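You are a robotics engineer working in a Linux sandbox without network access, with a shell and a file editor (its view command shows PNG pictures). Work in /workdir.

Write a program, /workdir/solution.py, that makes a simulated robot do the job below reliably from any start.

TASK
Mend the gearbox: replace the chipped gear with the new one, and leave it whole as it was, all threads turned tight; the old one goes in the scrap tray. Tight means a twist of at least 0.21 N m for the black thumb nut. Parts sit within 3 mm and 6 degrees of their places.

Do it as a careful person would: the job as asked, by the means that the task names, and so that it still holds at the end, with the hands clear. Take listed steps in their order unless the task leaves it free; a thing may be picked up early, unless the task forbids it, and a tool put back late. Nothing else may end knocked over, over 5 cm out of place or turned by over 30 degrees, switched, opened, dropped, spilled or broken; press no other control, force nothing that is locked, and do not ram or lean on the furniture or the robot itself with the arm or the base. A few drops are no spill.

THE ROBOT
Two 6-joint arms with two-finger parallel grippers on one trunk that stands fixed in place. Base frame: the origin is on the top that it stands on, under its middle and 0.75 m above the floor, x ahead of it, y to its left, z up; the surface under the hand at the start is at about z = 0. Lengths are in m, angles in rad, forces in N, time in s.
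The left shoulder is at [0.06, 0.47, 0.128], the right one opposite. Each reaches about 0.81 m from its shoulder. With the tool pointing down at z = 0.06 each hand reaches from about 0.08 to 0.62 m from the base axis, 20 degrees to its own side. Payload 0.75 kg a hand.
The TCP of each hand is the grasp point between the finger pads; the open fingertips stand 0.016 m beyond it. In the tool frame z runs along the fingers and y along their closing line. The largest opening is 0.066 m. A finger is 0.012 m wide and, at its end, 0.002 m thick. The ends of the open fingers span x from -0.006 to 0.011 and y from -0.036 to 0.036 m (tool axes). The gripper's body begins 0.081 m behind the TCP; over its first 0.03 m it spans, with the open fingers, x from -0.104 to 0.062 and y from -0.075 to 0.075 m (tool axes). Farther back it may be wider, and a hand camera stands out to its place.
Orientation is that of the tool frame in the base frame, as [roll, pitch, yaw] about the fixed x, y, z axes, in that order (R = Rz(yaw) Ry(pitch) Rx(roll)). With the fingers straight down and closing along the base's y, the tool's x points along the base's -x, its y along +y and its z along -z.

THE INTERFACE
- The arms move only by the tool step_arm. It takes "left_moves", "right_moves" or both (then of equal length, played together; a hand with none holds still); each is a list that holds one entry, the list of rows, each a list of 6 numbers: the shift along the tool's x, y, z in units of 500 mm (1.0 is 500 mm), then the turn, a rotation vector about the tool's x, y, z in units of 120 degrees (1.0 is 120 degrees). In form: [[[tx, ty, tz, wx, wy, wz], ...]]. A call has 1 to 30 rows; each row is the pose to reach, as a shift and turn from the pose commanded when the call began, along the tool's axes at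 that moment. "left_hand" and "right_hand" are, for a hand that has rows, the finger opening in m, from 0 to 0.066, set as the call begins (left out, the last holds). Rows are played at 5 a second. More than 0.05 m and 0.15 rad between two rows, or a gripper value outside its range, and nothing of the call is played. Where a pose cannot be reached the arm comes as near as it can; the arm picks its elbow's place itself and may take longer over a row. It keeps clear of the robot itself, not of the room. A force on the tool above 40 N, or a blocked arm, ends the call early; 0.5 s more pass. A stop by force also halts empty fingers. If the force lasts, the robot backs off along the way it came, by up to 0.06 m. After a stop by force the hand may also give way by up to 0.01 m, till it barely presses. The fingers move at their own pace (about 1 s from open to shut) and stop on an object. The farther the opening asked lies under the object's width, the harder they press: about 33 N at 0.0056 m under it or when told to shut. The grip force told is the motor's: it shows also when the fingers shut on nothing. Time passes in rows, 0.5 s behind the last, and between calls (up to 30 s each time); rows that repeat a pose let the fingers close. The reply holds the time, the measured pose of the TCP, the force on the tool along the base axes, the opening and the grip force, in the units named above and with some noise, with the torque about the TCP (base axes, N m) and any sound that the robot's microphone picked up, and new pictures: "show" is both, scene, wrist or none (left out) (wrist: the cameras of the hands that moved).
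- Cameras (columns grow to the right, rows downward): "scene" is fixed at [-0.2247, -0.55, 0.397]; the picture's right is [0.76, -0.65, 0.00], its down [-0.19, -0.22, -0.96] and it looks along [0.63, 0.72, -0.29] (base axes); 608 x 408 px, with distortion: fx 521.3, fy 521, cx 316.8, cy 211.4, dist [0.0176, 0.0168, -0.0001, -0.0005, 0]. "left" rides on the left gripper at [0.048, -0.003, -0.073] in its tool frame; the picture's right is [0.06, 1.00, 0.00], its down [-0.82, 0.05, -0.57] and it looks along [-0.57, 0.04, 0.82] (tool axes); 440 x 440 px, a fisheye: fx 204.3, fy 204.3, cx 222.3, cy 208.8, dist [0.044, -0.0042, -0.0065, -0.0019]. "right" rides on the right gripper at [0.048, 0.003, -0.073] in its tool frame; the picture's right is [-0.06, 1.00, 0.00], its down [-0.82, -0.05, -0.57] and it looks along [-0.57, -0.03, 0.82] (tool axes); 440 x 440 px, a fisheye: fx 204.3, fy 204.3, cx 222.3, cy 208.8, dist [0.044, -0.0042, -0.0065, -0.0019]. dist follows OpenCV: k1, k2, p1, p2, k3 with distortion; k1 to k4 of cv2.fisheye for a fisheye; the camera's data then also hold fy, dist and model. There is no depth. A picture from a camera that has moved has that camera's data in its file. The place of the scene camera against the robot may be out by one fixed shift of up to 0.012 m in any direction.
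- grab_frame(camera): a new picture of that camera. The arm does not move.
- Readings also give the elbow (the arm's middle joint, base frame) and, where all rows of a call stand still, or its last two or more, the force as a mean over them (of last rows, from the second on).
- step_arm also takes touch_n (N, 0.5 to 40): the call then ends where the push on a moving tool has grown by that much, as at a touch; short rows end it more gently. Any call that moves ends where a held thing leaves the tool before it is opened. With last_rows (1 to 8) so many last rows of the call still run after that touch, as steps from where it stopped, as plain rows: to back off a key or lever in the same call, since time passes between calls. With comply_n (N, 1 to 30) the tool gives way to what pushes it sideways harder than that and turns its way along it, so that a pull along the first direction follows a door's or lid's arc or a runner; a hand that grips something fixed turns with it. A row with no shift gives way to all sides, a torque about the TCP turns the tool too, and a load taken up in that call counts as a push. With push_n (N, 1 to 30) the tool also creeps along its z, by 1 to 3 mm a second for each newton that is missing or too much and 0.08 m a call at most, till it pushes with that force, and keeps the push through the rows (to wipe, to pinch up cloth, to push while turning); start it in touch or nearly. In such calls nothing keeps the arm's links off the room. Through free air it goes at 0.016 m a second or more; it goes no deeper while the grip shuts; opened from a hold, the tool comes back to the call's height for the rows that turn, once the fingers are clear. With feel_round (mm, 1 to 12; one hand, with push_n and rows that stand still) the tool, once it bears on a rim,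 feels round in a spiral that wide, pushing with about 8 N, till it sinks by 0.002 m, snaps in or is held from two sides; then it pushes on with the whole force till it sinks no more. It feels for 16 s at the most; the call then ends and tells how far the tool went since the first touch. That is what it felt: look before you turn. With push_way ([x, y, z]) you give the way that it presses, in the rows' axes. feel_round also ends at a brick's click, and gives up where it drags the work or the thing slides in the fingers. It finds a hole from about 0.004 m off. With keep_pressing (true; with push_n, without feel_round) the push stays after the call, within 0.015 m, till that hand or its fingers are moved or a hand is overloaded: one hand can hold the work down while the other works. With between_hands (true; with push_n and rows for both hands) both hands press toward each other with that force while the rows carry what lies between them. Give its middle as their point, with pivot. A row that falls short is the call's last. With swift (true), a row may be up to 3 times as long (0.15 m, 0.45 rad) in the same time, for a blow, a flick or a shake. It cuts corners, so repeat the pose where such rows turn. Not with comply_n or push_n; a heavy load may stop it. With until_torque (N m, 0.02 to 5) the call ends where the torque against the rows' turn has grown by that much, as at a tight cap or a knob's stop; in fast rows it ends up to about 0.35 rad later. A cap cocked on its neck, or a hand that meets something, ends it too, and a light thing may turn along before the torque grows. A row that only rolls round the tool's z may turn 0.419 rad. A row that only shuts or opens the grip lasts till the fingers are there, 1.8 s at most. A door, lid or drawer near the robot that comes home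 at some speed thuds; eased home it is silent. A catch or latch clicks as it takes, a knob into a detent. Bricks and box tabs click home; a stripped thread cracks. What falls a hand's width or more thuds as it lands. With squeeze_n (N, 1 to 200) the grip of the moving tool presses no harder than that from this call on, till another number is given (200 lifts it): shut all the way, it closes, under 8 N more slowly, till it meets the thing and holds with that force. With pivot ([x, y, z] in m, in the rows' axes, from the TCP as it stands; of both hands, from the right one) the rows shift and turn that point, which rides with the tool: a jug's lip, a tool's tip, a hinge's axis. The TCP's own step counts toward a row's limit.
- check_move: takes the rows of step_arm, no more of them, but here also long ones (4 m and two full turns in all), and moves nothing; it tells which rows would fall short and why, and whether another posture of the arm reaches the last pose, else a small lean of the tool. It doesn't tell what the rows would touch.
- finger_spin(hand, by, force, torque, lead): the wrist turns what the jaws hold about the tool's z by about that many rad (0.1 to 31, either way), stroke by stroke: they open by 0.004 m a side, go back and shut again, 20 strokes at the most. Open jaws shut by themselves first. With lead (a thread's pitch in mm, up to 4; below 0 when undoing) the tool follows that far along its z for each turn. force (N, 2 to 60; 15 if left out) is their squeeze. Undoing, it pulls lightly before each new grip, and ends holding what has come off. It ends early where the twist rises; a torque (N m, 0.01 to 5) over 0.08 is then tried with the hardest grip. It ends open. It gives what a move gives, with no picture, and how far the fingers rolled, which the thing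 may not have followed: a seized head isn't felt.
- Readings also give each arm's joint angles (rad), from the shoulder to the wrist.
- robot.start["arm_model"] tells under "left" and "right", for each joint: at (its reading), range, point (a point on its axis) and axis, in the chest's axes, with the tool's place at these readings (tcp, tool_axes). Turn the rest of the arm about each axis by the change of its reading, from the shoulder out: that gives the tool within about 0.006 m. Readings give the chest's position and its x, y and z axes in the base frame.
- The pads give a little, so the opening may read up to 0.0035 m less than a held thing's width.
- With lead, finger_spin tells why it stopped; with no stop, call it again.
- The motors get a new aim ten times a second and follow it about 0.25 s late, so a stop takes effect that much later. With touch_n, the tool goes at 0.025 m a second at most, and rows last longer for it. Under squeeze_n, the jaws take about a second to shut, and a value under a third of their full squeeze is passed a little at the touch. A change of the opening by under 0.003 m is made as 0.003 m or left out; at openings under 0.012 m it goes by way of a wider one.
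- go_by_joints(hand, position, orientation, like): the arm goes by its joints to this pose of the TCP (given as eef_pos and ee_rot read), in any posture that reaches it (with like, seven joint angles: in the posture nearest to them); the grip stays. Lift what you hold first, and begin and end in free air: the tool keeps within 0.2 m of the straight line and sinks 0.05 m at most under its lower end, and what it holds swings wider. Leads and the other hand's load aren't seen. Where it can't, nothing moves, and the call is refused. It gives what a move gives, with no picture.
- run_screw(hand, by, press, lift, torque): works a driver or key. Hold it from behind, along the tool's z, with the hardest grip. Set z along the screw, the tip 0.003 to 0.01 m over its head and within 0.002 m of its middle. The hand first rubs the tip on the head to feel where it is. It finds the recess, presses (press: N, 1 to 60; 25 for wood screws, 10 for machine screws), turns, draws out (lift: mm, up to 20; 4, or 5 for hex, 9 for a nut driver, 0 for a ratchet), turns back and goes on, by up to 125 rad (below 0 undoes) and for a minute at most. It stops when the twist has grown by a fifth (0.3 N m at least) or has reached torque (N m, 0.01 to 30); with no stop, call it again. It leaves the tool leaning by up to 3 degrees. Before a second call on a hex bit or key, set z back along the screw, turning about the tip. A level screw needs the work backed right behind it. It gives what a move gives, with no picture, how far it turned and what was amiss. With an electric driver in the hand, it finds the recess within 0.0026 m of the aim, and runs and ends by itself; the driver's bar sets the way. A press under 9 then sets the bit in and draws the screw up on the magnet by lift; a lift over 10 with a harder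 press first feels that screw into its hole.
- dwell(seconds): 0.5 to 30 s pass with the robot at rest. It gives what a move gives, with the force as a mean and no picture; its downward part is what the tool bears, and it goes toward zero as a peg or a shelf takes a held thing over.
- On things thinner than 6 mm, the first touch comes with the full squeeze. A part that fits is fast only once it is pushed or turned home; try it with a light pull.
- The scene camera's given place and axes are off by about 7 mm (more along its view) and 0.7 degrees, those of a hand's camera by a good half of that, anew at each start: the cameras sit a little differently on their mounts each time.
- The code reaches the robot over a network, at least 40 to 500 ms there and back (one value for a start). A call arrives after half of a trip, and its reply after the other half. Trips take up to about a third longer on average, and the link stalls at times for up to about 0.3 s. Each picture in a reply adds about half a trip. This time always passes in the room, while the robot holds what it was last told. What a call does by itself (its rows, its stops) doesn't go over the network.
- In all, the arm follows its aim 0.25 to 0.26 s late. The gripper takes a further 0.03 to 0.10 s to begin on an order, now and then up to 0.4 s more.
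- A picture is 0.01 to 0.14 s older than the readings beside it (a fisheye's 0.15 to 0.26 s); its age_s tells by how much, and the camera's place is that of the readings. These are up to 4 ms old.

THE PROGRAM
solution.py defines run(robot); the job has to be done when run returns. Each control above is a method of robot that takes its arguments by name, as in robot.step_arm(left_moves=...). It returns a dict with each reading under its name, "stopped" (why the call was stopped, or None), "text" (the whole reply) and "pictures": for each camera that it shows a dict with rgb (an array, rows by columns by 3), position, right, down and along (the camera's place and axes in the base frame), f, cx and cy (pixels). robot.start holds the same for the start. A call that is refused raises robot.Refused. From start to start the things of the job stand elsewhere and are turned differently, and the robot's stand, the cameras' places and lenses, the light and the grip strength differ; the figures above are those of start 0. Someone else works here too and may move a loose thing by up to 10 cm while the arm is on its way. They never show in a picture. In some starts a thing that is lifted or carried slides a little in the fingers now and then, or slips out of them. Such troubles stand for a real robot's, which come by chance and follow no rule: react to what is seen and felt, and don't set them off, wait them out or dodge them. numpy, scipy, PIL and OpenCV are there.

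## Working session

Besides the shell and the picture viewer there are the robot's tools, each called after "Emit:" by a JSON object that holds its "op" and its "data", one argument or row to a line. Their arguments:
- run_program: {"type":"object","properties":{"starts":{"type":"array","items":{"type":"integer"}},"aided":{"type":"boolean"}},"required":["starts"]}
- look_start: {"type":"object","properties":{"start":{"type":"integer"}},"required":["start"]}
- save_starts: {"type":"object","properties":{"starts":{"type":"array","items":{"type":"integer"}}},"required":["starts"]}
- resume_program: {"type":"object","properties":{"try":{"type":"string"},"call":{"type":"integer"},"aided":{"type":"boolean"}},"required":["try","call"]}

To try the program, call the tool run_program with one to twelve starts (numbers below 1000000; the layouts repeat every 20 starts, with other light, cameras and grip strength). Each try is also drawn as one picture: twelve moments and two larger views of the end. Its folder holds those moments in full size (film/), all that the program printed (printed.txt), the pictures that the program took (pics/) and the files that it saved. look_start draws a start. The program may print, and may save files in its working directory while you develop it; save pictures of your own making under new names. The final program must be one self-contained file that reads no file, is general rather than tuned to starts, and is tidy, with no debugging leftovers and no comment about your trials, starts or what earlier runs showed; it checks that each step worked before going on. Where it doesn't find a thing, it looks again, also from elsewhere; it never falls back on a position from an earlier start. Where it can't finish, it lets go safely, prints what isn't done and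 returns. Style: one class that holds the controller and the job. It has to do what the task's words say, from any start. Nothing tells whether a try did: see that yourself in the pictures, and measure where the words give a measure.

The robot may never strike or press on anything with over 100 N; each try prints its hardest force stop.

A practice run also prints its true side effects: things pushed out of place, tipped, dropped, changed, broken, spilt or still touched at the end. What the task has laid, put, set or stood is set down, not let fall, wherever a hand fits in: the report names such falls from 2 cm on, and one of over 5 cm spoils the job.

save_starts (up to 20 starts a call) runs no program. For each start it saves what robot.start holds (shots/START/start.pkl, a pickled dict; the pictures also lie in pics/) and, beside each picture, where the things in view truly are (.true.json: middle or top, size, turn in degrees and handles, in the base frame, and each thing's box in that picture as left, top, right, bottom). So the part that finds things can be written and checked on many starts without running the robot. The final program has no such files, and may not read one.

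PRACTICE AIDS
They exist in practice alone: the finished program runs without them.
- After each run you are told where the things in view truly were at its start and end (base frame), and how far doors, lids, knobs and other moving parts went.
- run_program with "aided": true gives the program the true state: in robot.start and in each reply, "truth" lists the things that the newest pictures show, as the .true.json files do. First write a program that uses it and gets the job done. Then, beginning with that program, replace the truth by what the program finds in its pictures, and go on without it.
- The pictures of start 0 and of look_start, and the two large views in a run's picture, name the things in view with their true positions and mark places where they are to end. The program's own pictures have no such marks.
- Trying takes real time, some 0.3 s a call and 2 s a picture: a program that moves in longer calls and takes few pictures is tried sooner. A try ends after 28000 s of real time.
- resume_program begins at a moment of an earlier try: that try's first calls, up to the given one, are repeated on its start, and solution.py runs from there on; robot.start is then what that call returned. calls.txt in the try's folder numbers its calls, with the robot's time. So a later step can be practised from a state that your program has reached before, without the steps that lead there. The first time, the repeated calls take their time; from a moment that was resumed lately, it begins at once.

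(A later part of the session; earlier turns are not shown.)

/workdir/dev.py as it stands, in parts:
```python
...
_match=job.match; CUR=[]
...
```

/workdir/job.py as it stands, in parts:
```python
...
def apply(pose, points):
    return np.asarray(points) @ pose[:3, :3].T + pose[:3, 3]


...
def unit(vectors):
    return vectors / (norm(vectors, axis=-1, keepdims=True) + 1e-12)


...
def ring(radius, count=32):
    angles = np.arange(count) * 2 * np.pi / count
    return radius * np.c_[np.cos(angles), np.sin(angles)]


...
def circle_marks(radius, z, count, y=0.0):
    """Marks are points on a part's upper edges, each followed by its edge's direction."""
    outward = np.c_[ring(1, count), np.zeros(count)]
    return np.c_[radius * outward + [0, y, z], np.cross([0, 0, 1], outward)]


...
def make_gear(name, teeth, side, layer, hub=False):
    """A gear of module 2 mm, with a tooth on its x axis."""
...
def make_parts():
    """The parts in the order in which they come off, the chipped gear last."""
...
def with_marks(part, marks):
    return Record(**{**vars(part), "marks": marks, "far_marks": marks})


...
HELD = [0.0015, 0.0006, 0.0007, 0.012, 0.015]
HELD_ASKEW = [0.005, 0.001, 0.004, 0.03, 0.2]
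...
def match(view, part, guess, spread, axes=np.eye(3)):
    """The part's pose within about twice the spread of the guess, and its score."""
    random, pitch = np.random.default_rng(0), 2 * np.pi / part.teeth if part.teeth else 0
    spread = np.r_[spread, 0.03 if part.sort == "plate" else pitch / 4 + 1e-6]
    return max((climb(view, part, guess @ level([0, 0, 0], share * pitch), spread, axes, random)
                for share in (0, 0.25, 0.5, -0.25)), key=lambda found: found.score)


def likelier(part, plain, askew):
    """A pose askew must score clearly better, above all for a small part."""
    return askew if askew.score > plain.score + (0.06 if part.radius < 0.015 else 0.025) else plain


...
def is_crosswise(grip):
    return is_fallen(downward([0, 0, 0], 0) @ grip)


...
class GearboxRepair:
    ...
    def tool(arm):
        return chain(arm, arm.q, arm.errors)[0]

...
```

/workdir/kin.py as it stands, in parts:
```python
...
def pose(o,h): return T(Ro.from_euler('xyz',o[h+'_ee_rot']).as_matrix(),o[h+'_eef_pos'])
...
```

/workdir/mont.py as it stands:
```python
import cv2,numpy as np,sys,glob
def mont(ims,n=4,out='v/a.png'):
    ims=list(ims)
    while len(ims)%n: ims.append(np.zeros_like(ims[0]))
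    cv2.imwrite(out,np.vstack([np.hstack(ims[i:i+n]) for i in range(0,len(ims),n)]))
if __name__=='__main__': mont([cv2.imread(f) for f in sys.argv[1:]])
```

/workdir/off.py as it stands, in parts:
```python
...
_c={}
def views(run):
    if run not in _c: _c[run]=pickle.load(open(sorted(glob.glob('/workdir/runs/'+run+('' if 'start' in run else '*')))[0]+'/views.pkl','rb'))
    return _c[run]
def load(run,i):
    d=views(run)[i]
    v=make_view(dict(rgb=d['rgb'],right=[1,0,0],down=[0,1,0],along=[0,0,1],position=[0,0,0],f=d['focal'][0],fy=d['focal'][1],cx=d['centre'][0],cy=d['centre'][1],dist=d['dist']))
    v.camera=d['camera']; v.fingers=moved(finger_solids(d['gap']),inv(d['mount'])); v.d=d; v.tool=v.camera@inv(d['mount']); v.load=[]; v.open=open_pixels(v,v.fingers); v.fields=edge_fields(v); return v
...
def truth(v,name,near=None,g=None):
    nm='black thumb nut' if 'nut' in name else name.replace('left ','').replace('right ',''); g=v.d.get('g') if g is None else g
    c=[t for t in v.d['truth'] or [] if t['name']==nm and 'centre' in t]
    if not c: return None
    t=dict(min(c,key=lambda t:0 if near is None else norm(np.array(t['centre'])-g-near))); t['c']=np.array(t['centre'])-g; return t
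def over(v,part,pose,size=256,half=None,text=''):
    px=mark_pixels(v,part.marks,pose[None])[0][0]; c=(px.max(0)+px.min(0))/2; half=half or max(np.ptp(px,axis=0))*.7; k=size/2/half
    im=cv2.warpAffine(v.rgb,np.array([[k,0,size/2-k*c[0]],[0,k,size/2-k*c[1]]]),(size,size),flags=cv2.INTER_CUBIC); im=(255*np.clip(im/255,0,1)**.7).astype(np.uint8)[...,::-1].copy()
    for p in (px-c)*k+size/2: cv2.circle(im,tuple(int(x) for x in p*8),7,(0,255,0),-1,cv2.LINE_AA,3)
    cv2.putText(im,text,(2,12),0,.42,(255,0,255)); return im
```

```bash
cd /workdir && cp job.py solution.py; cat lg.sh; grep -n "MARK put_on right thumb" runs/039_start818/log.txt; awk '/MARK put_on right thumb/{f=1} f' runs/039_start818/log.txt | grep -v "sight" | cut -c1-210 | sed 's/  */ /g' | head -90
```

```text
sed 's/  */ /g; s/\[ /[/g; s/ \]/]/g' $(ls -d /workdir/runs/$1* | head -1)/log.txt | cut -c1-${2:-170}
314:568 1113 === MARK put_on right thumb nut
568 1113 === MARK put_on right thumb nut
571 1120 match 103 right thumb 0.83 at [-121.7 -40.1 -0.4] d [-0.4 -0.6 -0.4] tilt [-0. -0.] yaw -171.7 err [-0.7 -1.1 -1.2] tilt 0 yaw 169.0
571 1120 match 103 right thumb 0.83 at [-121. -40.1 -0.3] d [ 0.3 -0.6 0.6] tilt [-3. 0.4] yaw -171.7 err [-0.4 -1.1 -1.1] tilt 0 yaw 169.0
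574 1124 lower_onto tip [-124.2 -42.9 3.5] lean [-0. -0.1] yaw -132.1 gap 42.9 0.0 F [1.0, -2.2, 4.2] [0.25, 0.05, -0.04]
578 1129 match 104 right thumb 0.68 at [-122.3 -40.8 40.8] d [-0. -0.2 0.4] tilt [0.3 0.3] yaw -171.8 grip [ 3.5 0.1 18.7] err [-1.3 -0.8 -1. ] tilt 0 yaw 169.0
578 1129 match 104 right thumb 0.69 at [-122.1 -40.3 41.8] d [0.2 0.3 1.4] tilt [1.4 0.5] yaw -171.8 grip [ 4.1 -0.1 17.7] err [-0.9 -0.2 -0. ] tilt 0 yaw 169.0
582 1141 match 105 right thumb 0.55 at [ 0.6 -91.9 136.8] d [-0.3 -0.3 0.2] tilt [-0.4 -0.7] yaw 6.3 grip [ 4. 0.1 18.4] err [ 0.5 -0. -1. ] tilt 0 yaw -13.0
582 1141 match 105 right thumb 0.56 at [ 1.6 -90.8 135.6] d [ 0.7 0.9 -0.9] tilt [-2.9 -3.6] yaw 6.2 grip [ 2.5 0.2 19.6] err [ 1.2 0.8 -2.2] tilt 0 yaw -13.0
584 1145 sink=1.00 tip [ 2.9 -89.9 120.9] lean [-0.6 -0.6] yaw 45.3 gap 26.8 33.5 F [9.1, -14.0, 7.0] [0.49, 0.26, 0.1]
585 1147 sink=1.00 tip [ 3.3 -89.6 120.5] lean [-0.3 -1. ] yaw 45.2 gap 26.8 32.8 F [7.7, -10.9, 10.3] [0.5, 0.27, 0.03]
589 1162 stroke tip [ -0. -92.8 116.7] lean [ 0.5 -0.7] yaw -166.0 gap 26.8 19.7 F [-2.0, 1.0, 2.3] [-0.32, -0.04, 0.05]
591 1169 stroke tip [ 0.1 -92.9 114.8] lean [ 0.5 -0.6] yaw -165.9 gap 26.5 19.0 F [2.1, -3.0, 2.3] [-0.3, -0.11, 0.04]
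593 1176 stroke tip [ -0.5 -93.1 113.9] lean [ 0.5 -0.5] yaw -165.8 gap 26.3 19.5 F [-0.8, -2.1, 0.9] [-0.33, -0.09, 0.07]
598 1186 stroke tip [ -1. -93.1 116.1] lean [ 0.2 -0.4] yaw -166.7 gap 26.5 17.6 F [-8.8, 11.7, -1.2] [-0.39, -0.04, 0.05]
600 1193 stroke tip [ -0.1 -92.9 115.9] lean [ 0.5 -0.4] yaw -165.9 gap 26.8 19.5 F [-0.7, -1.8, -0.2] [-0.34, -0.14, 0.07]
602 1200 stroke tip [ -0.5 -92.9 114.5] lean [ 0.3 -0.2] yaw -166.1 gap 27.0 19.0 F [0.8, -4.9, 2.4] [-0.32, -0.1, 0.04]
604 1207 stroke tip [ 0.2 -92.6 114.3] lean [ 0.4 -0.2] yaw -165.9 gap 26.8 18.4 F [-2.3, 2.6, 0.1] [-0.33, -0.13, 0.02]
606 1214 stroke tip [ 0.3 -92.8 114.5] lean [ 0.4 -0.3] yaw -165.9 gap 26.3 19.2 F [0.4, -1.3, 0.4] [-0.19, 0.06, 0.05]
608 1221 stroke tip [ -0.2 -92.9 112.3] lean [ 0.2 -0.2] yaw -166.1 gap 26.5 18.5 F [5.0, -8.6, 0.5] [-0.07, 0.1, 0.03]
 !! 610 step_arm stopped in row 4 (left hand): the torque grew by the amount asked; the commanded pose is now the measured one 
610 1227 stroke tip [ 3.9 -90.9 112.9] lean [ 0.7 -0.1] yaw 27.1 gap 26.8 18.5 F [-1.3, 2.3, 0.7] [-0.22, -0.11, -0.03]
616 1234 tighten=1.00 tip [ 0. -93.1 112.7] lean [-0.4 -0.7] yaw 46.7 gap 26.5 32.6 F [-3.1, 2.7, -0.6] [-0.38, -0.12, 0.56]
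621 1240 match 106 right thumb 0.66 at [ 0. -92.7 111.3] d [ 0. -0.7 0.3] tilt [-0. -0.] yaw -0.0 err [-0. -0.7 0.5] tilt 0 yaw -21.0
621 1240 === MARK put_on left thumb nut
625 1252 match 107 left thumb n 0.82 at [-110.7 13.4 -0.4] d [-0.5 0. -0.4] tilt [-0. -0.] yaw 143.7 err [-0.7 -0.6 -1.2] tilt 0 yaw 136.0
625 1252 match 107 left thumb n 0.82 at [-110.8 13.5 -1.1] d [-0.7 0.1 -0.5] tilt [-0.5 -0.7] yaw 143.7 err [-0.9 -0.6 -1.9] tilt 0 yaw 136.0
628 1257 lower_onto tip [-113.3 12.2 4.5] lean [ 0.2 -0.3] yaw -161.1 gap 42.9 0.2 F [1.6, -0.8, 3.9] [0.22, 0.13, 0.03]
632 1261 match 108 left thumb n 0.66 at [-111.7 13. 38.6] d [0.1 0.2 0.3] tilt [0.2 0.4] yaw 143.3 grip [ 2.8 -0.1 20.4] err [-0.7 0.1 -1.2] tilt 0 yaw 136.0
632 1261 match 108 left thumb n 0.64 at [-115.1 11.8 35. ] d [-3.3 -1.1 -3.2] tilt [6.5 2.4] yaw 143.2 grip [-0.8 -0.1 24. ] err [-3.3 -0.9 -4.8] tilt 0 yaw 136.0
636 1274 match 109 left thumb n 0.42 at [ -0.2 91.8 137.7] d [-0.1 0.3 -0.3] tilt [ 0.1 -0.1] yaw 5.5 grip [ 2.5 0.1 20.7] err [-0.2 -0.2 -1.1] tilt 0 yaw -2.0
636 1274 match 109 left thumb n 0.48 at [ 0.7 91.9 139. ] d [0.8 0.5 1. ] tilt [ -5.9 -11.6] yaw 5.4 grip [ 2. -0.6 19.4] err [-0.1 -1.5 -0. ] tilt 0 yaw -2.0
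647 1287 sink=0.00 tip [ 2.5 94.3 126.2] lean [-0.2 -0.5] yaw 61.0 gap 26.8 32.8 F [0.7, 0.1, 2.2] [0.09, 0.12, 0.01]
650 1290 match 110 left thumb n 0.44 at [ 1.8 90.7 147.7] d [ 0.3 0.3 -0.3] tilt [-0.5 0.9] yaw 5.7 grip [ 2.1 0. 20.9] err [-0.3 -0.2 -1.1] tilt 1 yaw -2.0
650 1290 match 110 left thumb n 0.51 at [ 1.4 90.1 149.9] d [-0.1 -0.3 2. ] tilt [-5.7 -8.2] yaw 5.8 grip [ 2.8 0. 18.7] err [-1.3 -1.9 1. ] tilt 1 yaw -2.0
650 1290 XXX put_on: the left thumb nut has slid in the fingers tip [ 2.9 92.6 152.6] lean [ 0. -1.1] yaw 61.0 gap 26.8 32.6 F [0.9, -1.4, -6.5] [-0.2, -0.14, 0.04]
654 1303 match 111 left thumb n 0.48 at [-112.5 -0.7 46.5] d [-0.4 0.5 -0.2] tilt [-0.2 0.4] yaw 154.7 grip [ 2.7 -0.6 18.8] err [-0.5 1.3 0.7] tilt 11 yaw 147.0
654 1303 match 111 left thumb n 0.55 at [-112.9 -2. 43.1] d [-0.8 -0.8 -3.5] tilt [-7.8 -3.8] yaw 154.7 grip [ 1.1 0.2 21.9] err [-1.9 -0.4 -2.8] tilt 11 yaw 147.0
656 1309 sink=1.00 tip [-114.9 -1.9 4.3] lean [9.7 5.3] yaw -149.5 gap 26.8 32.8 F [-0.6, -1.2, 10.2] [0.28, 0.18, 0.08]
662 1316 match 112 left thumb n 0.79 at [-111.9 -0.5 -0.5] d [ 0.9 0.5 -0.5] tilt [-0. -0.] yaw 155.3 err [-0.9 -0.5 -1.3] tilt 0 yaw 147.0
662 1316 match 112 left thumb n 0.80 at [-110.6 0.5 -0.2] d [2.2 1.5 1.2] tilt [-5.6 -4.2] yaw 155.2 err [-0.3 -0. -1. ] tilt 0 yaw 147.0
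665 1320 match 113 left thumb n 0.79 at [-111.5 -0.9 -0.3] d [ 0.4 -0.4 -0.3] tilt [-0. -0.] yaw 155.3 err [-0.5 -0.9 -1.1] tilt 0 yaw 147.0
665 1320 match 113 left thumb n 0.79 at [-111. -0.7 -0.3] d [ 0.9 -0.2 0.1] tilt [-2.3 -0.8] yaw 155.3 err [-0.3 -0.8 -1.1] tilt 0 yaw 147.0
668 1325 lower_onto tip [-113.8 -1.4 3.9] lean [ 0.1 -0.1] yaw -159.5 gap 43.7 0.0 F [1.7, -2.2, 3.6] [0.23, 0.17, 0.07]
672 1330 match 114 left thumb n 0.60 at [-112. -1. 41.1] d [0.4 0.1 0.2] tilt [0.5 0.1] yaw 155.3 grip [ 2.9 0.1 18.9] err [-0.9 0. -0.7] tilt 0 yaw 147.0
672 1330 match 114 left thumb n 0.60 at [-114.7 -2. 38.4] d [-2.3 -1. -2.5] tilt [5.9 2.3] yaw 155.3 grip [-0. 0.1 21.6] err [-3. -0.7 -3.4] tilt 0 yaw 147.0
676 1344 match 115 left thumb n 0.44 at [ -0.5 92.5 138.1] d [-0. -0.1 -0. ] tilt [-0.1 -0.6] yaw 15.6 grip [ 3. 0. 18.9] err [-0.6 -0.6 0.3] tilt 1 yaw 8.0
676 1344 match 115 left thumb n 0.51 at [ 1.7 96.2 132.8] d [ 2.3 3.6 -5.3] tilt [-0.5 1.5] yaw 15.7 grip [-1.3 -0.2 24.2] err [ 1.7 3.3 -5. ] tilt 1 yaw 8.0
686 1354 sink=1.00 tip [ 0.5 89.1 128.1] lean [-0.9 1. ] yaw 60.8 gap 26.8 33.1 F [-0.1, -0.8, 4.0] [0.16, 0.19, -0.05]
687 1356 sink=1.00 tip [ 0.6 88. 124.9] lean [-0.6 0.7] yaw 60.7 gap 26.5 33.0 F [-0.3, -0.4, 10.4] [0.08, -0.01, -0.01]
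 !! 694 step_arm stopped in row 3 (left hand): the torque grew by the amount asked; the commanded pose is now the measured one 
694 1371 stroke tip [ 1.1 94.2 117.8] lean [-0.1 1.1] yaw 61.6 gap 7.5 19.7 F [-1.3, 3.4, 1.0] [-0.29, -0.19, -0.08]
706 1386 tighten=0.00 tip [ 2.2 93. 117.9] lean [0.1 0.8] yaw 28.8 gap 7.3 33.1 F [4.5, -3.0, 1.1] [0.19, 0.11, 0.25]
 !! 709 step_arm stopped in row 3 (left hand): the torque grew by the amount asked; the commanded pose is now the measured one 
709 1391 stroke tip [ 0.6 93.5 117.3] lean [-0.3 0.9] yaw 59.3 gap 7.5 20.1 F [-2.0, 2.8, -0.5] [-0.28, -0.15, -0.12]
722 1407 tighten=0.00 tip [ 1.4 92.7 117.7] lean [-0.4 0.5] yaw 28.4 gap 7.3 33.3 F [0.4, 0.0, -1.2] [0.27, -0.03, 0.25]
 !! 724 step_arm stopped in row 4 (left hand): the torque grew by the amount asked; the commanded pose is now the measured one 
724 1411 stroke tip [ -0.3 92.1 117.3] lean [-0.7 0.6] yaw 58.6 gap 7.5 20.4 F [-2.6, 2.5, 0.5] [-0.36, -0.16, -0.13]
736 1426 tighten=0.00 tip [ -0.3 91.8 117.7] lean [-0.6 0.5] yaw 28.9 gap 7.3 33.3 F [3.9, -3.6, 3.7] [0.23, 0.14, 0.2]
 !! 738 step_arm stopped in row 5 (left hand): the torque grew by the amount asked; the commanded pose is now the measured one 
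738 1431 stroke tip [ 0.7 91.9 117.6] lean [-0.5 0.6] yaw 11.7 gap 7.3 19.3 F [-2.2, 2.2, -0.5] [-0.27, -0.12, -0.07]
750 1447 tighten=0.00 tip [ 0.2 92. 118.2] lean [-0.5 0.6] yaw 28.3 gap 7.3 32.9 F [0.6, -1.2, -0.6] [0.21, 0.14, 0.24]
 !! 752 step_arm stopped in row 6 (left hand): the torque grew by the amount asked; the commanded pose is now the measured one 
752 1452 stroke tip [ -0.1 91.9 118.1] lean [-0.6 0.6] yaw 10.5 gap 7.5 19.8 F [-1.1, 2.0, -0.6] [-0.27, -0.06, -0.12]
764 1468 tighten=0.00 tip [ -0.9 91.5 117.9] lean [-0.7 0.4] yaw 28.4 gap 7.3 32.6 F [3.4, -3.8, 6.4] [0.2, 0.16, 0.25]
 !! 766 step_arm stopped in row 4 (left hand): the torque grew by the amount asked; the commanded pose is now the measured one 
766 1472 stroke tip [ -0.5 91.4 117.9] lean [-0.7 0.4] yaw 58.3 gap 7.5 19.8 F [-2.4, 1.4, -0.1] [-0.07, -0.01, -0.16]
778 1487 tighten=0.00 tip [ -1.2 91.2 118.4] lean [-0.7 0.3] yaw 28.8 gap 7.3 33.1 F [0.9, -2.2, 5.6] [0.22, 0.0, 0.25]
 !! 781 step_arm stopped in row 4 (left hand): the torque grew by the amount asked; the commanded pose is now the measured one 
781 1492 stroke tip [ 0.3 92.6 118.7] lean [-0.4 0.7] yaw 57.9 gap 7.5 20.5 F [-0.2, 0.8, 0.0] [-0.18, -0.06, -0.12]
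793 1508 tighten=0.00 tip [ 1.5 92.7 118.8] lean [-0.3 0.6] yaw 28.9 gap 7.3 33.2 F [1.1, -1.0, 0.1] [0.05, 0.1, 0.29]
 !! 796 step_arm stopped in row 3 (left hand): the torque grew by the amount asked; the commanded pose is now the measured one 
796 1512 stroke tip [ 0.3 92.4 118.7] lean [-0.6 0.7] yaw 62.8 gap 7.5 20.1 F [-2.5, 1.5, 0.5] [-0.18, -0.11, -0.2]
808 1528 tighten=0.00 tip [ 1.9 93. 118.5] lean [-0.4 0.7] yaw 29.4 gap 7.3 32.9 F [3.1, -1.4, 0.7] [0.01, 0.01, 0.28]
 !! 810 step_arm stopped in row 3 (left hand): the torque grew by the amount asked; the commanded pose is now the measured one 
810 1532 stroke tip [ -0. 91.9 118.7] lean [-0.8 0.5] yaw 59.0 gap 7.5 21.2 F [-3.6, 3.2, -0.1] [-0.31, -0.18, -0.16]
822 1547 tighten=0.00 tip [ 1.2 92.7 118.5] lean [-0.6 0.6] yaw 29.3 gap 7.3 32.8 F [-0.4, 1.0, 0.5] [-0.04, -0.08, 0.33]
 !! 825 step_arm stopped in row 3 (left hand): the torque grew by the amount asked; the commanded pose is now the measured one 
825 1552 stroke tip [ 0. 92.3 118.3] lean [-0.9 0.5] yaw 60.7 gap 7.5 21.0 F [-3.0, 2.2, 0.0] [-0.26, -0.17, -0.17]
837 1568 tighten=0.00 tip [ 0.6 92.2 118.5] lean [-0.8 0.5] yaw 29.0 gap 7.3 32.6 F [-0.1, 0.2, -0.4] [-0.07, -0.23, 0.25]
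 !! 839 step_arm stopped in row 3 (left hand): the torque grew by the amount asked; the commanded pose is now the measured one 
839 1572 stroke tip [ 0.2 92.5 118.4] lean [-0.8 0.6] yaw 61.6 gap 7.5 20.9 F [0.3, 0.4, 0.5] [-0.11, 0.03, -0.16]
851 1587 tighten=0.00 tip [ 1.4 93. 118.4] lean [-0.7 0.6] yaw 29.4 gap 7.3 33.2 F [2.1, -0.7, 0.8] [0.06, 0.09, 0.26]
 !! 854 step_arm stopped in row 3 (left hand): the torque grew by the amount asked; the commanded pose is now the measured one 
854 1592 stroke tip [ 0.3 92.8 118.1] lean [-1. 0.5] yaw 60.4 gap 7.5 21.4 F [2.3, -1.3, 2.4] [0.0, 0.16, -0.15]
866 1607 tighten=0.00 tip [ 1.1 92.7 117.9] lean [-0.9 0.5] yaw 30.0 gap 7.3 33.3 F [-0.6, 0.9, 0.1] [-0.08, -0.1, 0.3]
 !! 868 step_arm stopped in row 3 (left hand): the torque grew by the amount asked; the commanded pose is now the measured one 
868 1611 stroke tip [ 0.7 93.5 117.9] lean [-0.9 0.8] yaw 60.6 gap 7.5 20.2 F [-3.1, 2.2, 4.4] [0.04, 0.22, -0.12]
881 1627 tighten=0.00 tip [ -3.2 90.1 118.2] lean [-1.5 0.2] yaw 28.9 gap 7.3 33.6 F [-5.9, 3.1, -0.3] [-0.28, -0.08, 0.22]
 !! 884 step_arm stopped in row 3 (left hand): the torque grew by the amount asked; the commanded pose is now the measured one 
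884 1632 stroke tip [ -0.1 92. 118.4] lean [-1. 0.5] yaw 63.4 gap 7.5 20.3 F [-0.5, 1.8, -0.1] [-0.16, -0.04, -0.18]
```

```bash
cd /workdir
cat > a37.py <<'E'
"""collect all in-hand views with truth"""
from off import *
import off
out=[]
for d in sorted(glob.glob('runs/0*_start*/views.pkl')):
    run=d.split('/')[1]
    if int(run[:3])<15 or int(run[:3]) in(19,20,24,25): continue
    V=views(run)
    for i,x in enumerate(V):
        if x.get('held') and x.get('truth') and x.get('g') is not None and x.get('grip') is not None and not is_crosswise(x['grip']):
            out.append(dict(x,run=run,i=i))
    off._c.clear()
pickle.dump(out,open('held.pkl','wb'))
from collections import Counter
print(Counter(x['held'] for x in out), Counter(x['run'][:3] for x in out))
E
python3 a37.py
cat > a38.py <<'E'
from off import *
import off,sys
from multiprocessing import Pool
H=pickle.load(open('held.pkl','rb')); off._c['H']=H
P={p.name:p for p in make_parts()+[make_gear('new gear',25,-1,1)]}
def err(v,p,pose):
    c=apply(pose,[0,0,.0125 if 'hub' in p.name else p.height/2]); t=truth(v,p.name,c)
    if t is None: return np.full(5,np.nan)
    return np.r_[(c-t['c'])*1e3,np.degrees(np.arccos(min(1,pose[2,2]))),t['tilt']]
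def one(i):
    v=load('H',i); p=P[v.d['held']]; g=v.tool@v.d['grip']
    a,b=(job._match(v,p,g,s,v.tool[:3,:3]) if hasattr(job,'_match') else job.match(v,p,g,s,v.tool[:3,:3]) for s in (HELD,HELD_ASKEW))
    return i,a.score,b.score,likelier(p,a,b) is b,err(v,p,a.pose),err(v,p,b.pose),err(v,p,g)
if __name__=='__main__':
    with Pool(2) as pool: R=pool.map(one,range(len(H)),20)
    pickle.dump(R,open('held_res.pkl','wb'))
    for i,a,b,ch,ea,eb,eg in R:
        if ch or norm(ea[:2])>2.2 or abs(ea[3]-ea[4])>4: print(i,H[i]['run'],H[i]['held'][:14],'%.2f %.2f'%(a,b),'ASKEW' if ch else 'plain',' '.join(str(ea).split()),' '.join(str(eb[:4]).split()))
E
OMP_NUM_THREADS=1 OPENBLAS_NUM_THREADS=1 timeout 570 python3 a38.py
```

```text
Counter({'chipped gear': 203, 'bronze collar': 185, 'left thumb nut': 184, 'right thumb nut': 182, 'right twenty-two-tooth gear': 180, 'end plate': 178, 'hub gear': 178, 'left twenty-two-tooth gear': 178, 'nineteen-tooth gear': 174, 'new gear': 93}) Counter({'016': 409, '017': 401, '023': 327, '015': 273, '021': 232, '039': 93})
17 015_start101 chipped gear 0.54 0.57 ASKEW [ 0.8 -0.9 -1.6 0.7 0. ] [0.3 0. 0. 3.3]
41 015_start102 right thumb nu 0.75 0.76 plain [-2.1 1.4 -2.5 1.7 2. ] [-1.6 1.2 -1.8 2.1]
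43 015_start102 end plate 0.70 0.79 ASKEW [-0.8 -0.1 1.1 0.7 1. ] [-0.6 -1.5 -1.4 2.1]
54 015_start102 chipped gear 0.45 0.48 ASKEW [ 0.2 -1.6 -2.2 0.5 1. ] [-0.3 -1.1 -1.4 0.9]
65 015_start102 nineteen-tooth 0.59 0.60 plain [ -1. -0.3 -1.1 1.6 180. ] [ 0. 0.1 -2.7 1.1]
66 015_start102 nineteen-tooth 0.63 0.64 plain [ 0.2 -0.8 -0.5 0.6 179. ] [ 0.3 -1.4 -1.3 2.3]
88 015_start104 nineteen-tooth 0.76 0.76 plain [-1.3 -2.3 -3. 2. 2. ] [-1.3 -2.4 -3.1 2. ]
100 015_start104 left twenty-tw 0.73 0.73 plain [-0.4 -2.2 -0.5 0.5 0. ] [-0.4 -2.5 -1. 0.8]
210 015_start115 chipped gear 0.44 0.48 ASKEW [ 0.1 -0.7 -0.9 0.3 0. ] [-0.5 0.3 0.3 1.1]
250 015_start9 chipped gear 0.54 0.58 ASKEW [-0. -0.1 -2.3 1.2 0. ] [-0.3 -0.3 -2. 1.8]
289 016_start103 chipped gear 0.46 0.53 ASKEW [ 0.4 -0.5 -2.1 1.3 1. ] [-0.1 0.1 -1.2 2. ]
290 016_start103 chipped gear 0.50 0.53 ASKEW [-1. -0.7 -1.4 0.8 1. ] [-1. 0.8 0.4 2.1]
352 016_start106 chipped gear 0.64 0.64 plain [ 0. 2.5 -0.4 1.6 1. ] [-0. 2.3 -0.1 2. ]
354 016_start106 chipped gear 0.59 0.59 plain [-0.5 2.3 -0.2 1. 1. ] [-0.7 2.4 0.1 1.4]
392 016_start110 chipped gear 0.40 0.53 ASKEW [ 0.1 0.8 -1.2 1.1 1. ] [-0.4 0.9 -1.4 0.9]
432 016_start111 chipped gear 0.52 0.60 ASKEW [-0.3 -0.7 -2. 0.4 0. ] [-0.8 -0.4 -1.5 0.3]
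467 016_start112 hub gear 0.26 0.62 ASKEW [-0.8 2.1 3.9 2.4 1. ] [-0.5 0. -1.7 1. ]
474 016_start112 chipped gear 0.43 0.45 ASKEW [-0. 0.7 -1.8 1. 1. ] [-0.2 0.9 -2. 0.4]
533 016_start116 chipped gear 0.47 0.53 ASKEW [ 0.4 -0.6 -2.7 0.5 1. ] [-0. -0.2 -2.2 0.9]
535 016_start116 chipped gear 0.52 0.57 ASKEW [ 0.1 0.4 -1.7 1.7 1. ] [-0.1 0.2 -1.5 2.3]
562 016_start117 right thumb nu 0.70 0.70 plain [-2.3 1. -2.6 0.5 2. ] [-2.6 1.3 -3.1 0.2]
576 016_start117 chipped gear 0.52 0.55 ASKEW [-0.5 0.5 -0.1 0.6 1. ] [-0.6 1.9 2.1 2.8]
577 016_start117 chipped gear 0.40 0.49 ASKEW [ 0.3 1. -2.4 0.8 0. ] [-0.3 -0.2 -0.6 2.2]
617 016_start118 chipped gear 0.54 0.63 ASKEW [ 0.7 1.9 -1.9 1.1 1. ] [ 0.3 1.4 -1.1 2. ]
645 016_start119 end plate 0.75 0.81 ASKEW [-0.8 1.6 1. 1.6 1. ] [-0.8 0.6 -0.9 1.2]
656 016_start119 chipped gear 0.37 0.52 ASKEW [ 0.9 -0.1 -1.5 0.6 0. ] [ 0.1 0. -1.2 1.2]
659 016_start119 chipped gear 0.64 0.67 ASKEW [-0.7 1.2 -1.6 2. 2. ] [-1.3 0.7 -0.5 2.5]
660 016_start119 chipped gear 0.68 0.68 plain [-1.3 2.6 -1.7 1. 1. ] [-1.3 2.6 -1.6 0.9]
678 016_start119 right thumb nu 0.62 0.61 plain [ 2.5 0.8 -1.7 0.3 1. ] [ 3.4 1.7 -3.2 2. ]
698 017_start103 chipped gear 0.44 0.51 ASKEW [0.7 1.1 0. 1.7 1. ] [-0. 0.5 -0.8 1.3]
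739 017_start113 chipped gear 0.41 0.50 ASKEW [0.3 0.2 0.3 1.6 0. ] [-0.3 -0.6 -0.6 1.5]
777 017_start114 chipped gear 0.46 0.53 ASKEW [ 0.3 -0.6 -1.6 0.7 0. ] [-0.5 0.2 -0.5 1.6]
788 017_start114 left twenty-tw 0.52 0.66 ASKEW [-0.3 1. 2.6 2.2 1. ] [ 0. -0.8 -0.8 0.6]
817 017_start200 chipped gear 0.46 0.58 ASKEW [ 0.1 -0.5 -1.1 1. 1. ] [-0.5 -0.1 -0.5 1.4]
821 017_start200 chipped gear 0.67 0.68 plain [-1.1 2.3 -0.9 0.8 1. ] [-1.3 2.3 -0.7 0.6]
856 017_start201 chipped gear 0.44 0.57 ASKEW [-0.1 0. -1.1 0.7 1. ] [-0.6 -0.3 -2.1 0.8]
860 017_start201 chipped gear 0.49 0.49 plain [ 1.8 2. -1.3 0.4 0. ] [ 1.6 2.1 -0.9 0.6]
895 017_start202 chipped gear 0.38 0.49 ASKEW [ 1. -1.3 -1.8 1.3 1. ] [ 0.6 -1.3 -2.3 1.1]
897 017_start202 chipped gear 0.61 0.65 ASKEW [-0.7 -0.4 -1.8 1.1 1. ] [-0.8 -0.8 -1.3 1.5]
899 017_start202 chipped gear 0.63 0.64 plain [-1.6 1.5 -0.9 0.8 0. ] [-1.3 1.3 -1.6 1.4]
921 017_start203 right thumb nu 0.42 0.57 ASKEW [-1.9 -3.9 5.4 1.2 1. ] [ 0.9 0.6 -1.8 4.1]
937 017_start203 chipped gear 0.56 0.58 plain [-0.6 2.3 -1.1 2. 2. ] [-0.8 1.7 -0.2 3.3]
976 017_start204 chipped gear 0.43 0.56 ASKEW [ 0.2 -0.7 -0.9 0.8 1. ] [-0.2 -0.7 -1.1 0.2]
978 017_start204 chipped gear 0.45 0.59 ASKEW [-0.1 1.3 -2. 0.4 0. ] [-0.5 0.8 -1.3 1.5]
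995 017_start204 bronze collar 0.75 0.77 plain [-0.6 -0.5 0.9 1.6 8. ] [-0.2 -1.3 -0.6 4. ]
1053 017_start208 hub gear 0.60 0.64 ASKEW [-1.9 0.3 -0.2 0.9 2. ] [-1.3 -0.6 -2.1 1.2]
1058 017_start208 right twenty-t 0.57 0.68 ASKEW [-1.1 1.3 3. 2. 0. ] [-0.8 -0.1 0.1 0.6]
1059 017_start208 right twenty-t 0.82 0.82 plain [-0.9 -2.1 -1. 1. 1. ] [-0.9 -2.2 -1.2 1.1]
1060 017_start208 chipped gear 0.47 0.55 ASKEW [-0.5 -0.5 -0.6 0.7 0. ] [-1.1 -0.2 -0.9 0.5]
1062 017_start208 chipped gear 0.66 0.64 plain [-0.8 2.2 -3.2 0.5 1. ] [-0.4 2.3 -3.7 0.9]
1063 017_start208 new gear 0.83 0.83 plain [-1.2 -2.1 0.5 0.3 0. ] [-1.2 -2.1 0.5 0.4]
1078 017_start208 end plate 0.48 0.70 ASKEW [0.1 3.2 5. 0.6 1. ] [-0.4 0.1 0.8 1.9]
1099 021_start500 chipped gear 0.47 0.56 ASKEW [ 0.2 -0.6 -0.2 1.4 1. ] [-0.5 -0.8 -0.6 1.4]
1100 021_start500 chipped gear 0.58 0.62 ASKEW [-0.4 -0.1 0.1 0.9 0. ] [0.2 0.9 2. 3.5]
1122 021_start501 chipped gear 0.48 0.53 ASKEW [ 0.3 0. -1. 0.6 0. ] [-0.1 0.7 -0.3 2.2]
1123 021_start501 chipped gear 0.53 0.55 plain [ -1.8 2.5 -0.8 1.1 180. ] [-2.7 2.5 0.4 2.8]
1124 021_start501 chipped gear 0.45 0.46 plain [ -1.2 -0.3 -2. 2.1 179. ] [-1.7 -0.6 -1.1 3.3]
1125 021_start501 chipped gear 0.57 0.57 plain [ -0.7 1.1 -1.3 1.2 179. ] [-0.9 1.2 -0.9 1.5]
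1170 021_start506 chipped gear 0.44 0.54 ASKEW [-0.2 -0.5 -0.4 0.5 1. ] [-0.7 0.5 1. 2.9]
1172 021_start506 chipped gear 0.52 0.56 ASKEW [ 0. 0.4 -0.8 1.3 1. ] [-0.2 0.6 -1.1 1.8]
1208 021_start509 left twenty-tw 0.71 0.71 plain [-1.1 -2.4 -2.2 0.2 0. ] [-1. -2.4 -2.4 0.4]
1225 021_start511 right twenty-t 0.61 0.61 plain [ -1.3 -2.5 -2.4 26.8 154. ] [-1.3 -2.5 -2.5 27.1]
1226 021_start511 right twenty-t 0.72 0.73 plain [ -0. -0.8 -1.2 0.3 179. ] [ 0.1 -0.9 -1.3 0.7]
1227 021_start511 chipped gear 0.44 0.59 ASKEW [ 0.9 0.3 -1.8 0.8 0. ] [ 0.5 0.2 -1.9 0.2]
1228 021_start511 chipped gear 0.58 0.58 plain [ -1.8 0.2 -0.1 0.9 179. ] [-2. 0.1 0.3 1.4]
1229 021_start511 chipped gear 0.65 0.65 plain [ -1.6 0.3 -0.7 0.6 179. ] [-1.6 0.3 -0.7 0.9]
1230 021_start511 chipped gear 0.66 0.66 plain [ -1.7 0.3 -0.8 1. 180. ] [-1.6 0.1 -0.5 1.6]
1231 021_start511 chipped gear 0.51 0.51 plain [ -1.8 0.8 0.8 0.7 180. ] [-1.9 0.9 0.9 1.2]
1287 021_start516 right twenty-t 0.62 0.63 plain [-2.1 -0.8 -2. 0.4 1. ] [-2.3 -0.7 -1.7 0.9]
1288 021_start516 chipped gear 0.43 0.52 ASKEW [-0.1 -0.3 0.4 1.3 1. ] [-0.7 -1.1 -0.9 1.3]
1299 021_start516 left twenty-tw 0.54 0.59 ASKEW [-0.3 0.7 1.9 1.5 1. ] [-0.4 -0.7 -0.4 0.5]
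1380 023_start603 right twenty-t 0.66 0.66 plain [-2.2 -0.1 0.3 0.2 0. ] [-2.5 0.1 0.8 0.7]
1384 023_start603 nineteen-tooth 0.59 0.59 plain [-2.5 0.8 0.7 0.4 0. ] [-1.9 0.6 -0.3 0.8]
1394 023_start606 end plate 0.58 0.81 ASKEW [-2.7 -1.6 3.2 2. 0. ] [-1.2 -0.5 -0.7 0. ]
1419 023_start606 hub gear 0.26 0.50 ASKEW [-0.1 3.9 5.5 1.9 1. ] [-0.4 0.5 -0.5 1.2]
1436 023_start609 end plate 0.61 0.81 ASKEW [0.4 0.9 2.4 1.9 1. ] [-0.9 -0.4 -1.4 0.4]
1451 023_start609 new gear 0.52 0.67 ASKEW [0.8 1.2 3.5 2. 1. ] [ 0.7 -0.7 0.3 0.6]
1453 023_start609 right twenty-t 0.52 0.60 ASKEW [0.3 1.4 1.7 1. 0. ] [ 0.1 -0.3 -1.5 0.5]
1455 023_start609 left twenty-tw 0.43 0.60 ASKEW [-0.5 1.8 2.7 2.5 1. ] [-0.4 -0.7 -1.8 0.8]
1495 023_start611 new gear 0.42 0.70 ASKEW [0.2 1.3 3.1 2. 3. ] [ 0.2 -0.7 -1.1 2.2]
1503 023_start611 hub gear 0.70 0.70 plain [ 0.6 -2.3 -0.4 0.8 0. ] [ 0.6 -2.3 -0.5 1. ]
1531 023_start614 chipped gear 0.49 0.55 ASKEW [ 0.6 -0.4 -1.6 0.6 0. ] [ 0.2 -0.3 -1.6 0.7]
1571 023_start616 right twenty-t 0.66 0.66 plain [-1.8 1.6 -2.4 1. 1. ] [-1.8 1.5 -2.5 0.9]
1572 023_start616 chipped gear 0.42 0.50 ASKEW [-0.3 -0.3 -0. 1.2 1. ] [-0.9 -1.5 -2.3 2.8]
1573 023_start616 chipped gear 0.51 0.57 ASKEW [-0.9 -0.4 -3. 2.7 4. ] [-0.2 0.1 -1.8 5.4]
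1616 023_start618 chipped gear 0.48 0.55 ASKEW [-0.3 0.2 -0.6 0.9 0. ] [-1.2 -0.3 -1.4 1.1]
1618 023_start618 chipped gear 0.46 0.55 ASKEW [-0.9 1.3 -1.4 1.1 1. ] [-1.3 0.8 -0.7 2.1]
1635 023_start618 bronze collar 0.80 0.80 plain [-0.5 -0.1 0.9 0.2 5. ] [-0.4 -0.6 0.4 3.9]
1658 039_start814 chipped gear 0.47 0.54 ASKEW [-0.1 -0.3 -0.5 0.9 0. ] [-0.7 -0.7 -1. 0.9]
1676 039_start814 bronze collar 0.43 0.86 ASKEW [-0.5 0.9 1.2 0.8 18. ] [ 0.2 1.2 2.7 19.1]
1677 039_start814 bronze collar 0.85 0.83 plain [-1.5 1.8 1.8 0.3 1. ] [-0.6 0.3 0.2 2. ]
1706 039_start818 chipped gear 0.55 0.59 ASKEW [-0.6 -0.3 -0.8 0.8 1. ] [-0.5 1. 0.9 3.1]
1729 039_start818 left thumb nut 0.44 0.51 ASKEW [-0.3 -0.2 -1.1 1.1 1. ] [-1.3 -1.9 1. 10.1]
1730 039_start818 left thumb nut 0.48 0.55 ASKEW [-0.5 1.3 0.7 0.5 11. ] [-1.9 -0.4 -2.8 8.7]
1732 039_start818 left thumb nut 0.44 0.51 ASKEW [-0.6 -0.6 0.3 0.7 1. ] [ 1.7 3.3 -5. 1.6]
```

```bash
cd /workdir && cat > a39.py <<'E'
from a38 import *
ims=[]
for i in (1728,1729,1732,921,1730,1727):
    v=load('H',i); p=P[v.d['held']]; g=v.tool@v.d['grip']
    for s in (HELD,HELD_ASKEW):
        f=job.match(v,p,g,s,v.tool[:3,:3]); ims.append(over(v,p,f.pose,300,48,'%d %.2f'%(i,f.score)))
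mont(ims,4)
E
python3 a39.py
```

```text
(no output)
```

View /workdir/v/a.png

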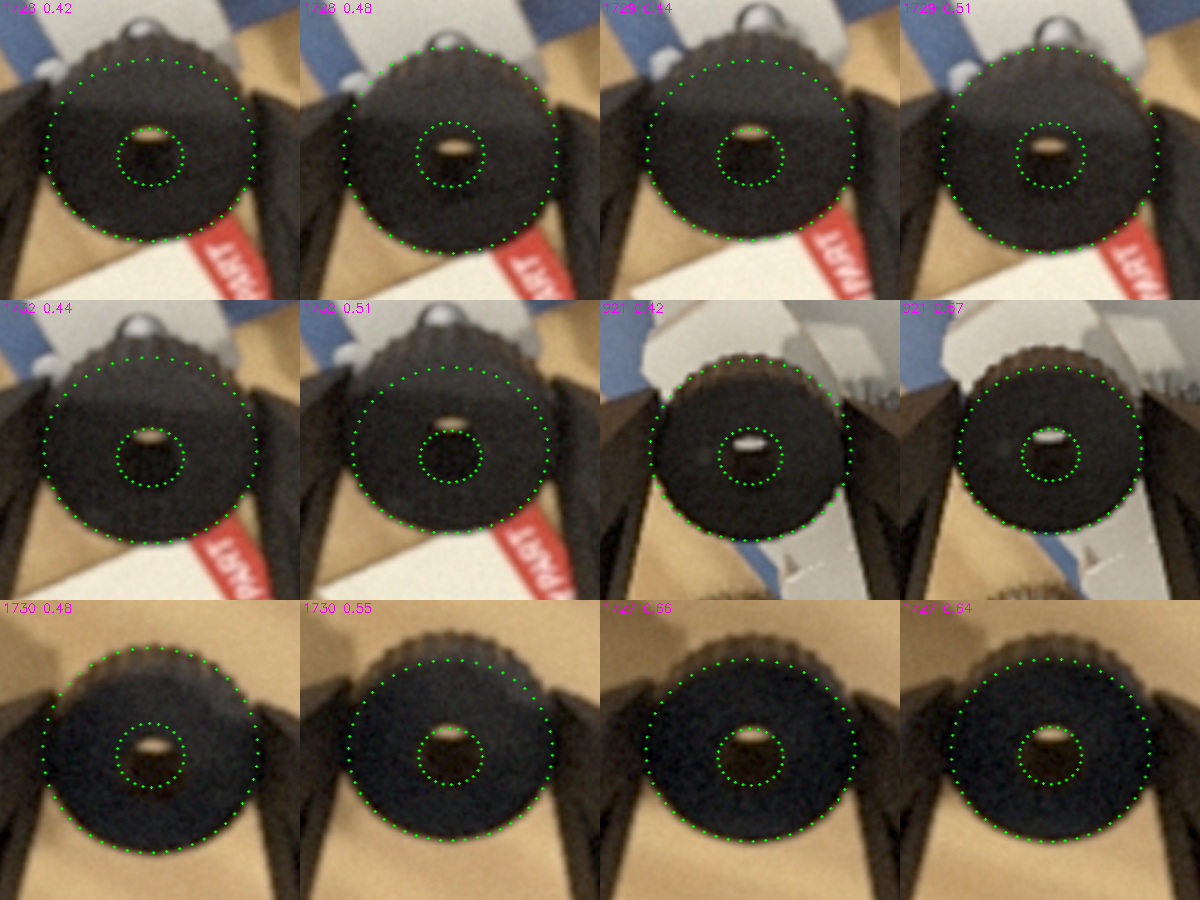

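```bash
cd /workdir && cat > a40.py <<'E'
from a38 import *
RIMS={'nut':((0.0136,0.0064,72),(-0.0042,0,36)),'collar':((0.0127,0.0003,48),(-0.008,0.0003,36))}
def skirt(p,v,g,rims=None):
    eye=unit(apply(inv(g),v.camera[:3,3])[:2])
    marks=[p.marks]
    for r,z,n in rims or RIMS[p.sort]:
        m=circle_marks(r,z,n); marks.append(m[ring(1,n)@eye>0.7])
    return with_marks(p,np.vstack(marks))
M=job.match
def two(i):
    v=load('H',i); p=P[v.d['held']]; g=v.tool@v.d['grip']; out=[]
    for q in (p,skirt(p,v,g)):
        a,b=(M(v,q,g,s,v.tool[:3,:3]) for s in (HELD,HELD_ASKEW))
        out.append(np.r_[a.score,b.score,err(v,p,a.pose),err(v,p,b.pose),(inv(v.tool)@a.pose)[:3,3]*1e3,(inv(v.tool)@b.pose)[:3,3]*1e3,np.degrees((inv(v.tool)@a.pose)[0,2]),np.degrees((inv(v.tool)@b.pose)[0,2]),v.tool[:3,:3].T@err(v,p,a.pose)[:3],v.tool[:3,:3].T@err(v,p,b.pose)[:3]])
    return out
if __name__=='__main__':
  for sort in ('nut','collar'):
    I=[i for i in range(len(H)) if P[H[i]['held']].sort==sort]
    with Pool(2) as pool: R=np.array(pool.map(two,I,10))
    pickle.dump((I,R),open(f'held_{sort}.pkl','wb'))
    np.set_printoptions(precision=2)
    for k,nm in enumerate(('old','new')):
        r=R[:,k]; ok=~np.isnan(r[:,2]); print(sort,nm,len(r),ok.sum(),'plain score pct',np.percentile(r[:,0],[0,1,5,50,95]),'margin',np.percentile(r[:,1]-r[:,0],[5,50,95,99]))
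        print('   plain err tool mean',np.nanmean(r[:,20:23],0),'sd',np.nanstd(r[:,20:23],0),'pitch',r[:,18].mean().round(2),r[:,18].std().round(2))
        print('   askew err tool mean',np.nanmean(r[:,23:26],0),'sd',np.nanstd(r[:,23:26],0),'pitch',r[:,19].mean().round(2),r[:,19].std().round(2))
        for j in np.argsort(r[:,0]-r[:,1])[:7]: print('     ',I[j],r[j,:2],r[j,2:7].round(1),r[j,7:11].round(1))
E
OMP_NUM_THREADS=1 OPENBLAS_NUM_THREADS=1 timeout 570 python3 a40.py
```

```text
nut old 366 366 plain score pct [0.42 0.45 0.52 0.65 0.78] margin [-0.01  0.    0.03  0.06]
   plain err tool mean [-0.5  -0.18  1.05] sd [0.7  0.48 0.78] pitch -0.02 0.9
   askew err tool mean [-1.15 -0.17  1.88] sd [1.06 0.46 1.42] pitch 1.28 2.82
      921 [0.42 0.57] [-1.9 -3.9  5.4  1.2  1. ] [ 0.9  0.6 -1.8  4.1]
      1729 [0.44 0.51] [-0.3 -0.2 -1.1  1.1  1. ] [-1.3 -1.9  1.  10.1]
      1732 [0.44 0.51] [-0.6 -0.6  0.3  0.7  1. ] [ 1.7  3.3 -5.   1.6]
      1730 [0.48 0.55] [-0.5  1.3  0.7  0.5 11. ] [-1.9 -0.4 -2.8  8.7]
      1728 [0.42 0.48] [-0.2 -0.2 -1.1  0.1  0. ] [-0.1 -1.5 -0.  13.2]
      839 [0.49 0.55] [ 0.9  0.2 -0.9  0.7  0. ] [ 2.4  3.6 -5.7  4.8]
      1194 [0.46 0.51] [-0.4 -0.3 -0.2  0.6  1. ] [ 1.   2.4 -3.8  9.5]
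nut new 366 366 plain score pct [0.4  0.46 0.49 0.61 0.71] margin [0.   0.03 0.08 0.1 ]
   plain err tool mean [-0.27 -0.15  0.68] sd [0.6  0.46 0.75] pitch 0.38 1.44
   askew err tool mean [-0.27 -0.15  0.71] sd [0.9  0.45 1.18] pitch 1.44 3.75
      921 [0.4  0.65] [-0.8 -2.4  6.9  0.9  1. ] [ 0.6  0.4 -1.2  5.4]
      373 [0.47 0.59] [ 0.6 -0.1 -1.3  0.7  0. ] [ 0.1  1.  -1.2  6.1]
      1734 [0.41 0.52] [-1.1 -0.7 -0.9  0.5  1. ] [-0.3  0.5 -2.3  6.3]
      1147 [0.47 0.57] [-0.6 -0.3 -1.2  1.3  1. ] [-0.1  0.7 -2.1  6.4]
      0 [0.45 0.55] [-0.2 -0.9 -1.7  1.1  1. ] [ 0.9  0.4 -3.5  7.2]
      1731 [0.54 0.63] [-1.1 -0.1 -1.2  0.7  0. ] [-2.  -0.4 -1.9  5.6]
      1312 [0.5  0.59] [ 0.3 -0.7 -0.5  0.2  0. ] [ 1.   0.  -1.2  5.1]
collar old 185 185 plain score pct [0.43 0.6  0.64 0.77 0.82] margin [-0.01  0.01  0.04  0.05]
   plain err tool mean [ 0.29 -0.15 -0.31] sd [0.65 0.46 0.79] pitch 0.3 1.45
   askew err tool mean [-0.27 -0.14  0.41] sd [1.02 0.46 1.38] pitch 2.3 3.67
      1676 [0.43 0.86] [-0.5  0.9  1.2  0.8 18. ] [ 0.2  1.2  2.7 19.1]
      1035 [0.72 0.77] [-0.5  0.9  1.2  0.3  0. ] [-1.4  2.7  4.1  4.6]
      591 [0.75 0.8 ] [-0.3 -0.6  0.3  1.1  0. ] [-0.6 -0.8  0.6  7.5]
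      162 [0.67 0.72] [-0.6 -0.2  0.   0.7  1. ] [-0.   0.6 -2.3  1.2]
      1395 [0.77 0.81] [-0.3  0.2 -0.2  1.   0. ] [-0.3 -1.  -1.5  8.2]
      1522 [0.67 0.71] [-0.1 -0.7 -0.1  0.8  1. ] [ 0.6  0.9 -2.6  4.4]
      465 [0.8  0.84] [-0.6 -0.1 -0.2  1.2  1. ] [-0.4  1.8  2.3  2.8]
collar new 185 185 plain score pct [0.43 0.65 0.69 0.78 0.85] margin [0.   0.01 0.03 0.05]
   plain err tool mean [ 0.01 -0.08 -0.08] sd [0.58 0.48 0.72] pitch 0.63 1.44
   askew err tool mean [-0.19 -0.08  0.31] sd [0.64 0.47 0.99] pitch 1.85 2.43
      1676 [0.43 0.82] [-0.2  0.2  0.7  0.8 18. ] [ 0.2 -0.   0.7 16.5]
      730 [0.65 0.72] [-0.2  0.2  0.2  0.4  0. ] [-0.1  0.9 -2.2  5.4]
      631 [0.76 0.81] [ 0.2  0.1 -0.3  1.2  1. ] [-0.1  0.7  1.   3.4]
      992 [0.68 0.73] [ 0.5 -0.9 -0.1  2.1  1. ] [ 0.6 -1.4 -0.9  4.5]
      365 [0.77 0.82] [ 0.4  0.  -1.4  0.4  0. ] [ 0.5  0.3 -2.2  4.3]
      566 [0.72 0.76] [-0.7 -0.3 -0.4  0.6  0. ] [-0.6  0.  -1.8  3.5]
      1362 [0.74 0.78] [ 0.3 -0.1 -0.9  0.8  0. ] [ 0.   0.  -0.7  5. ]
```

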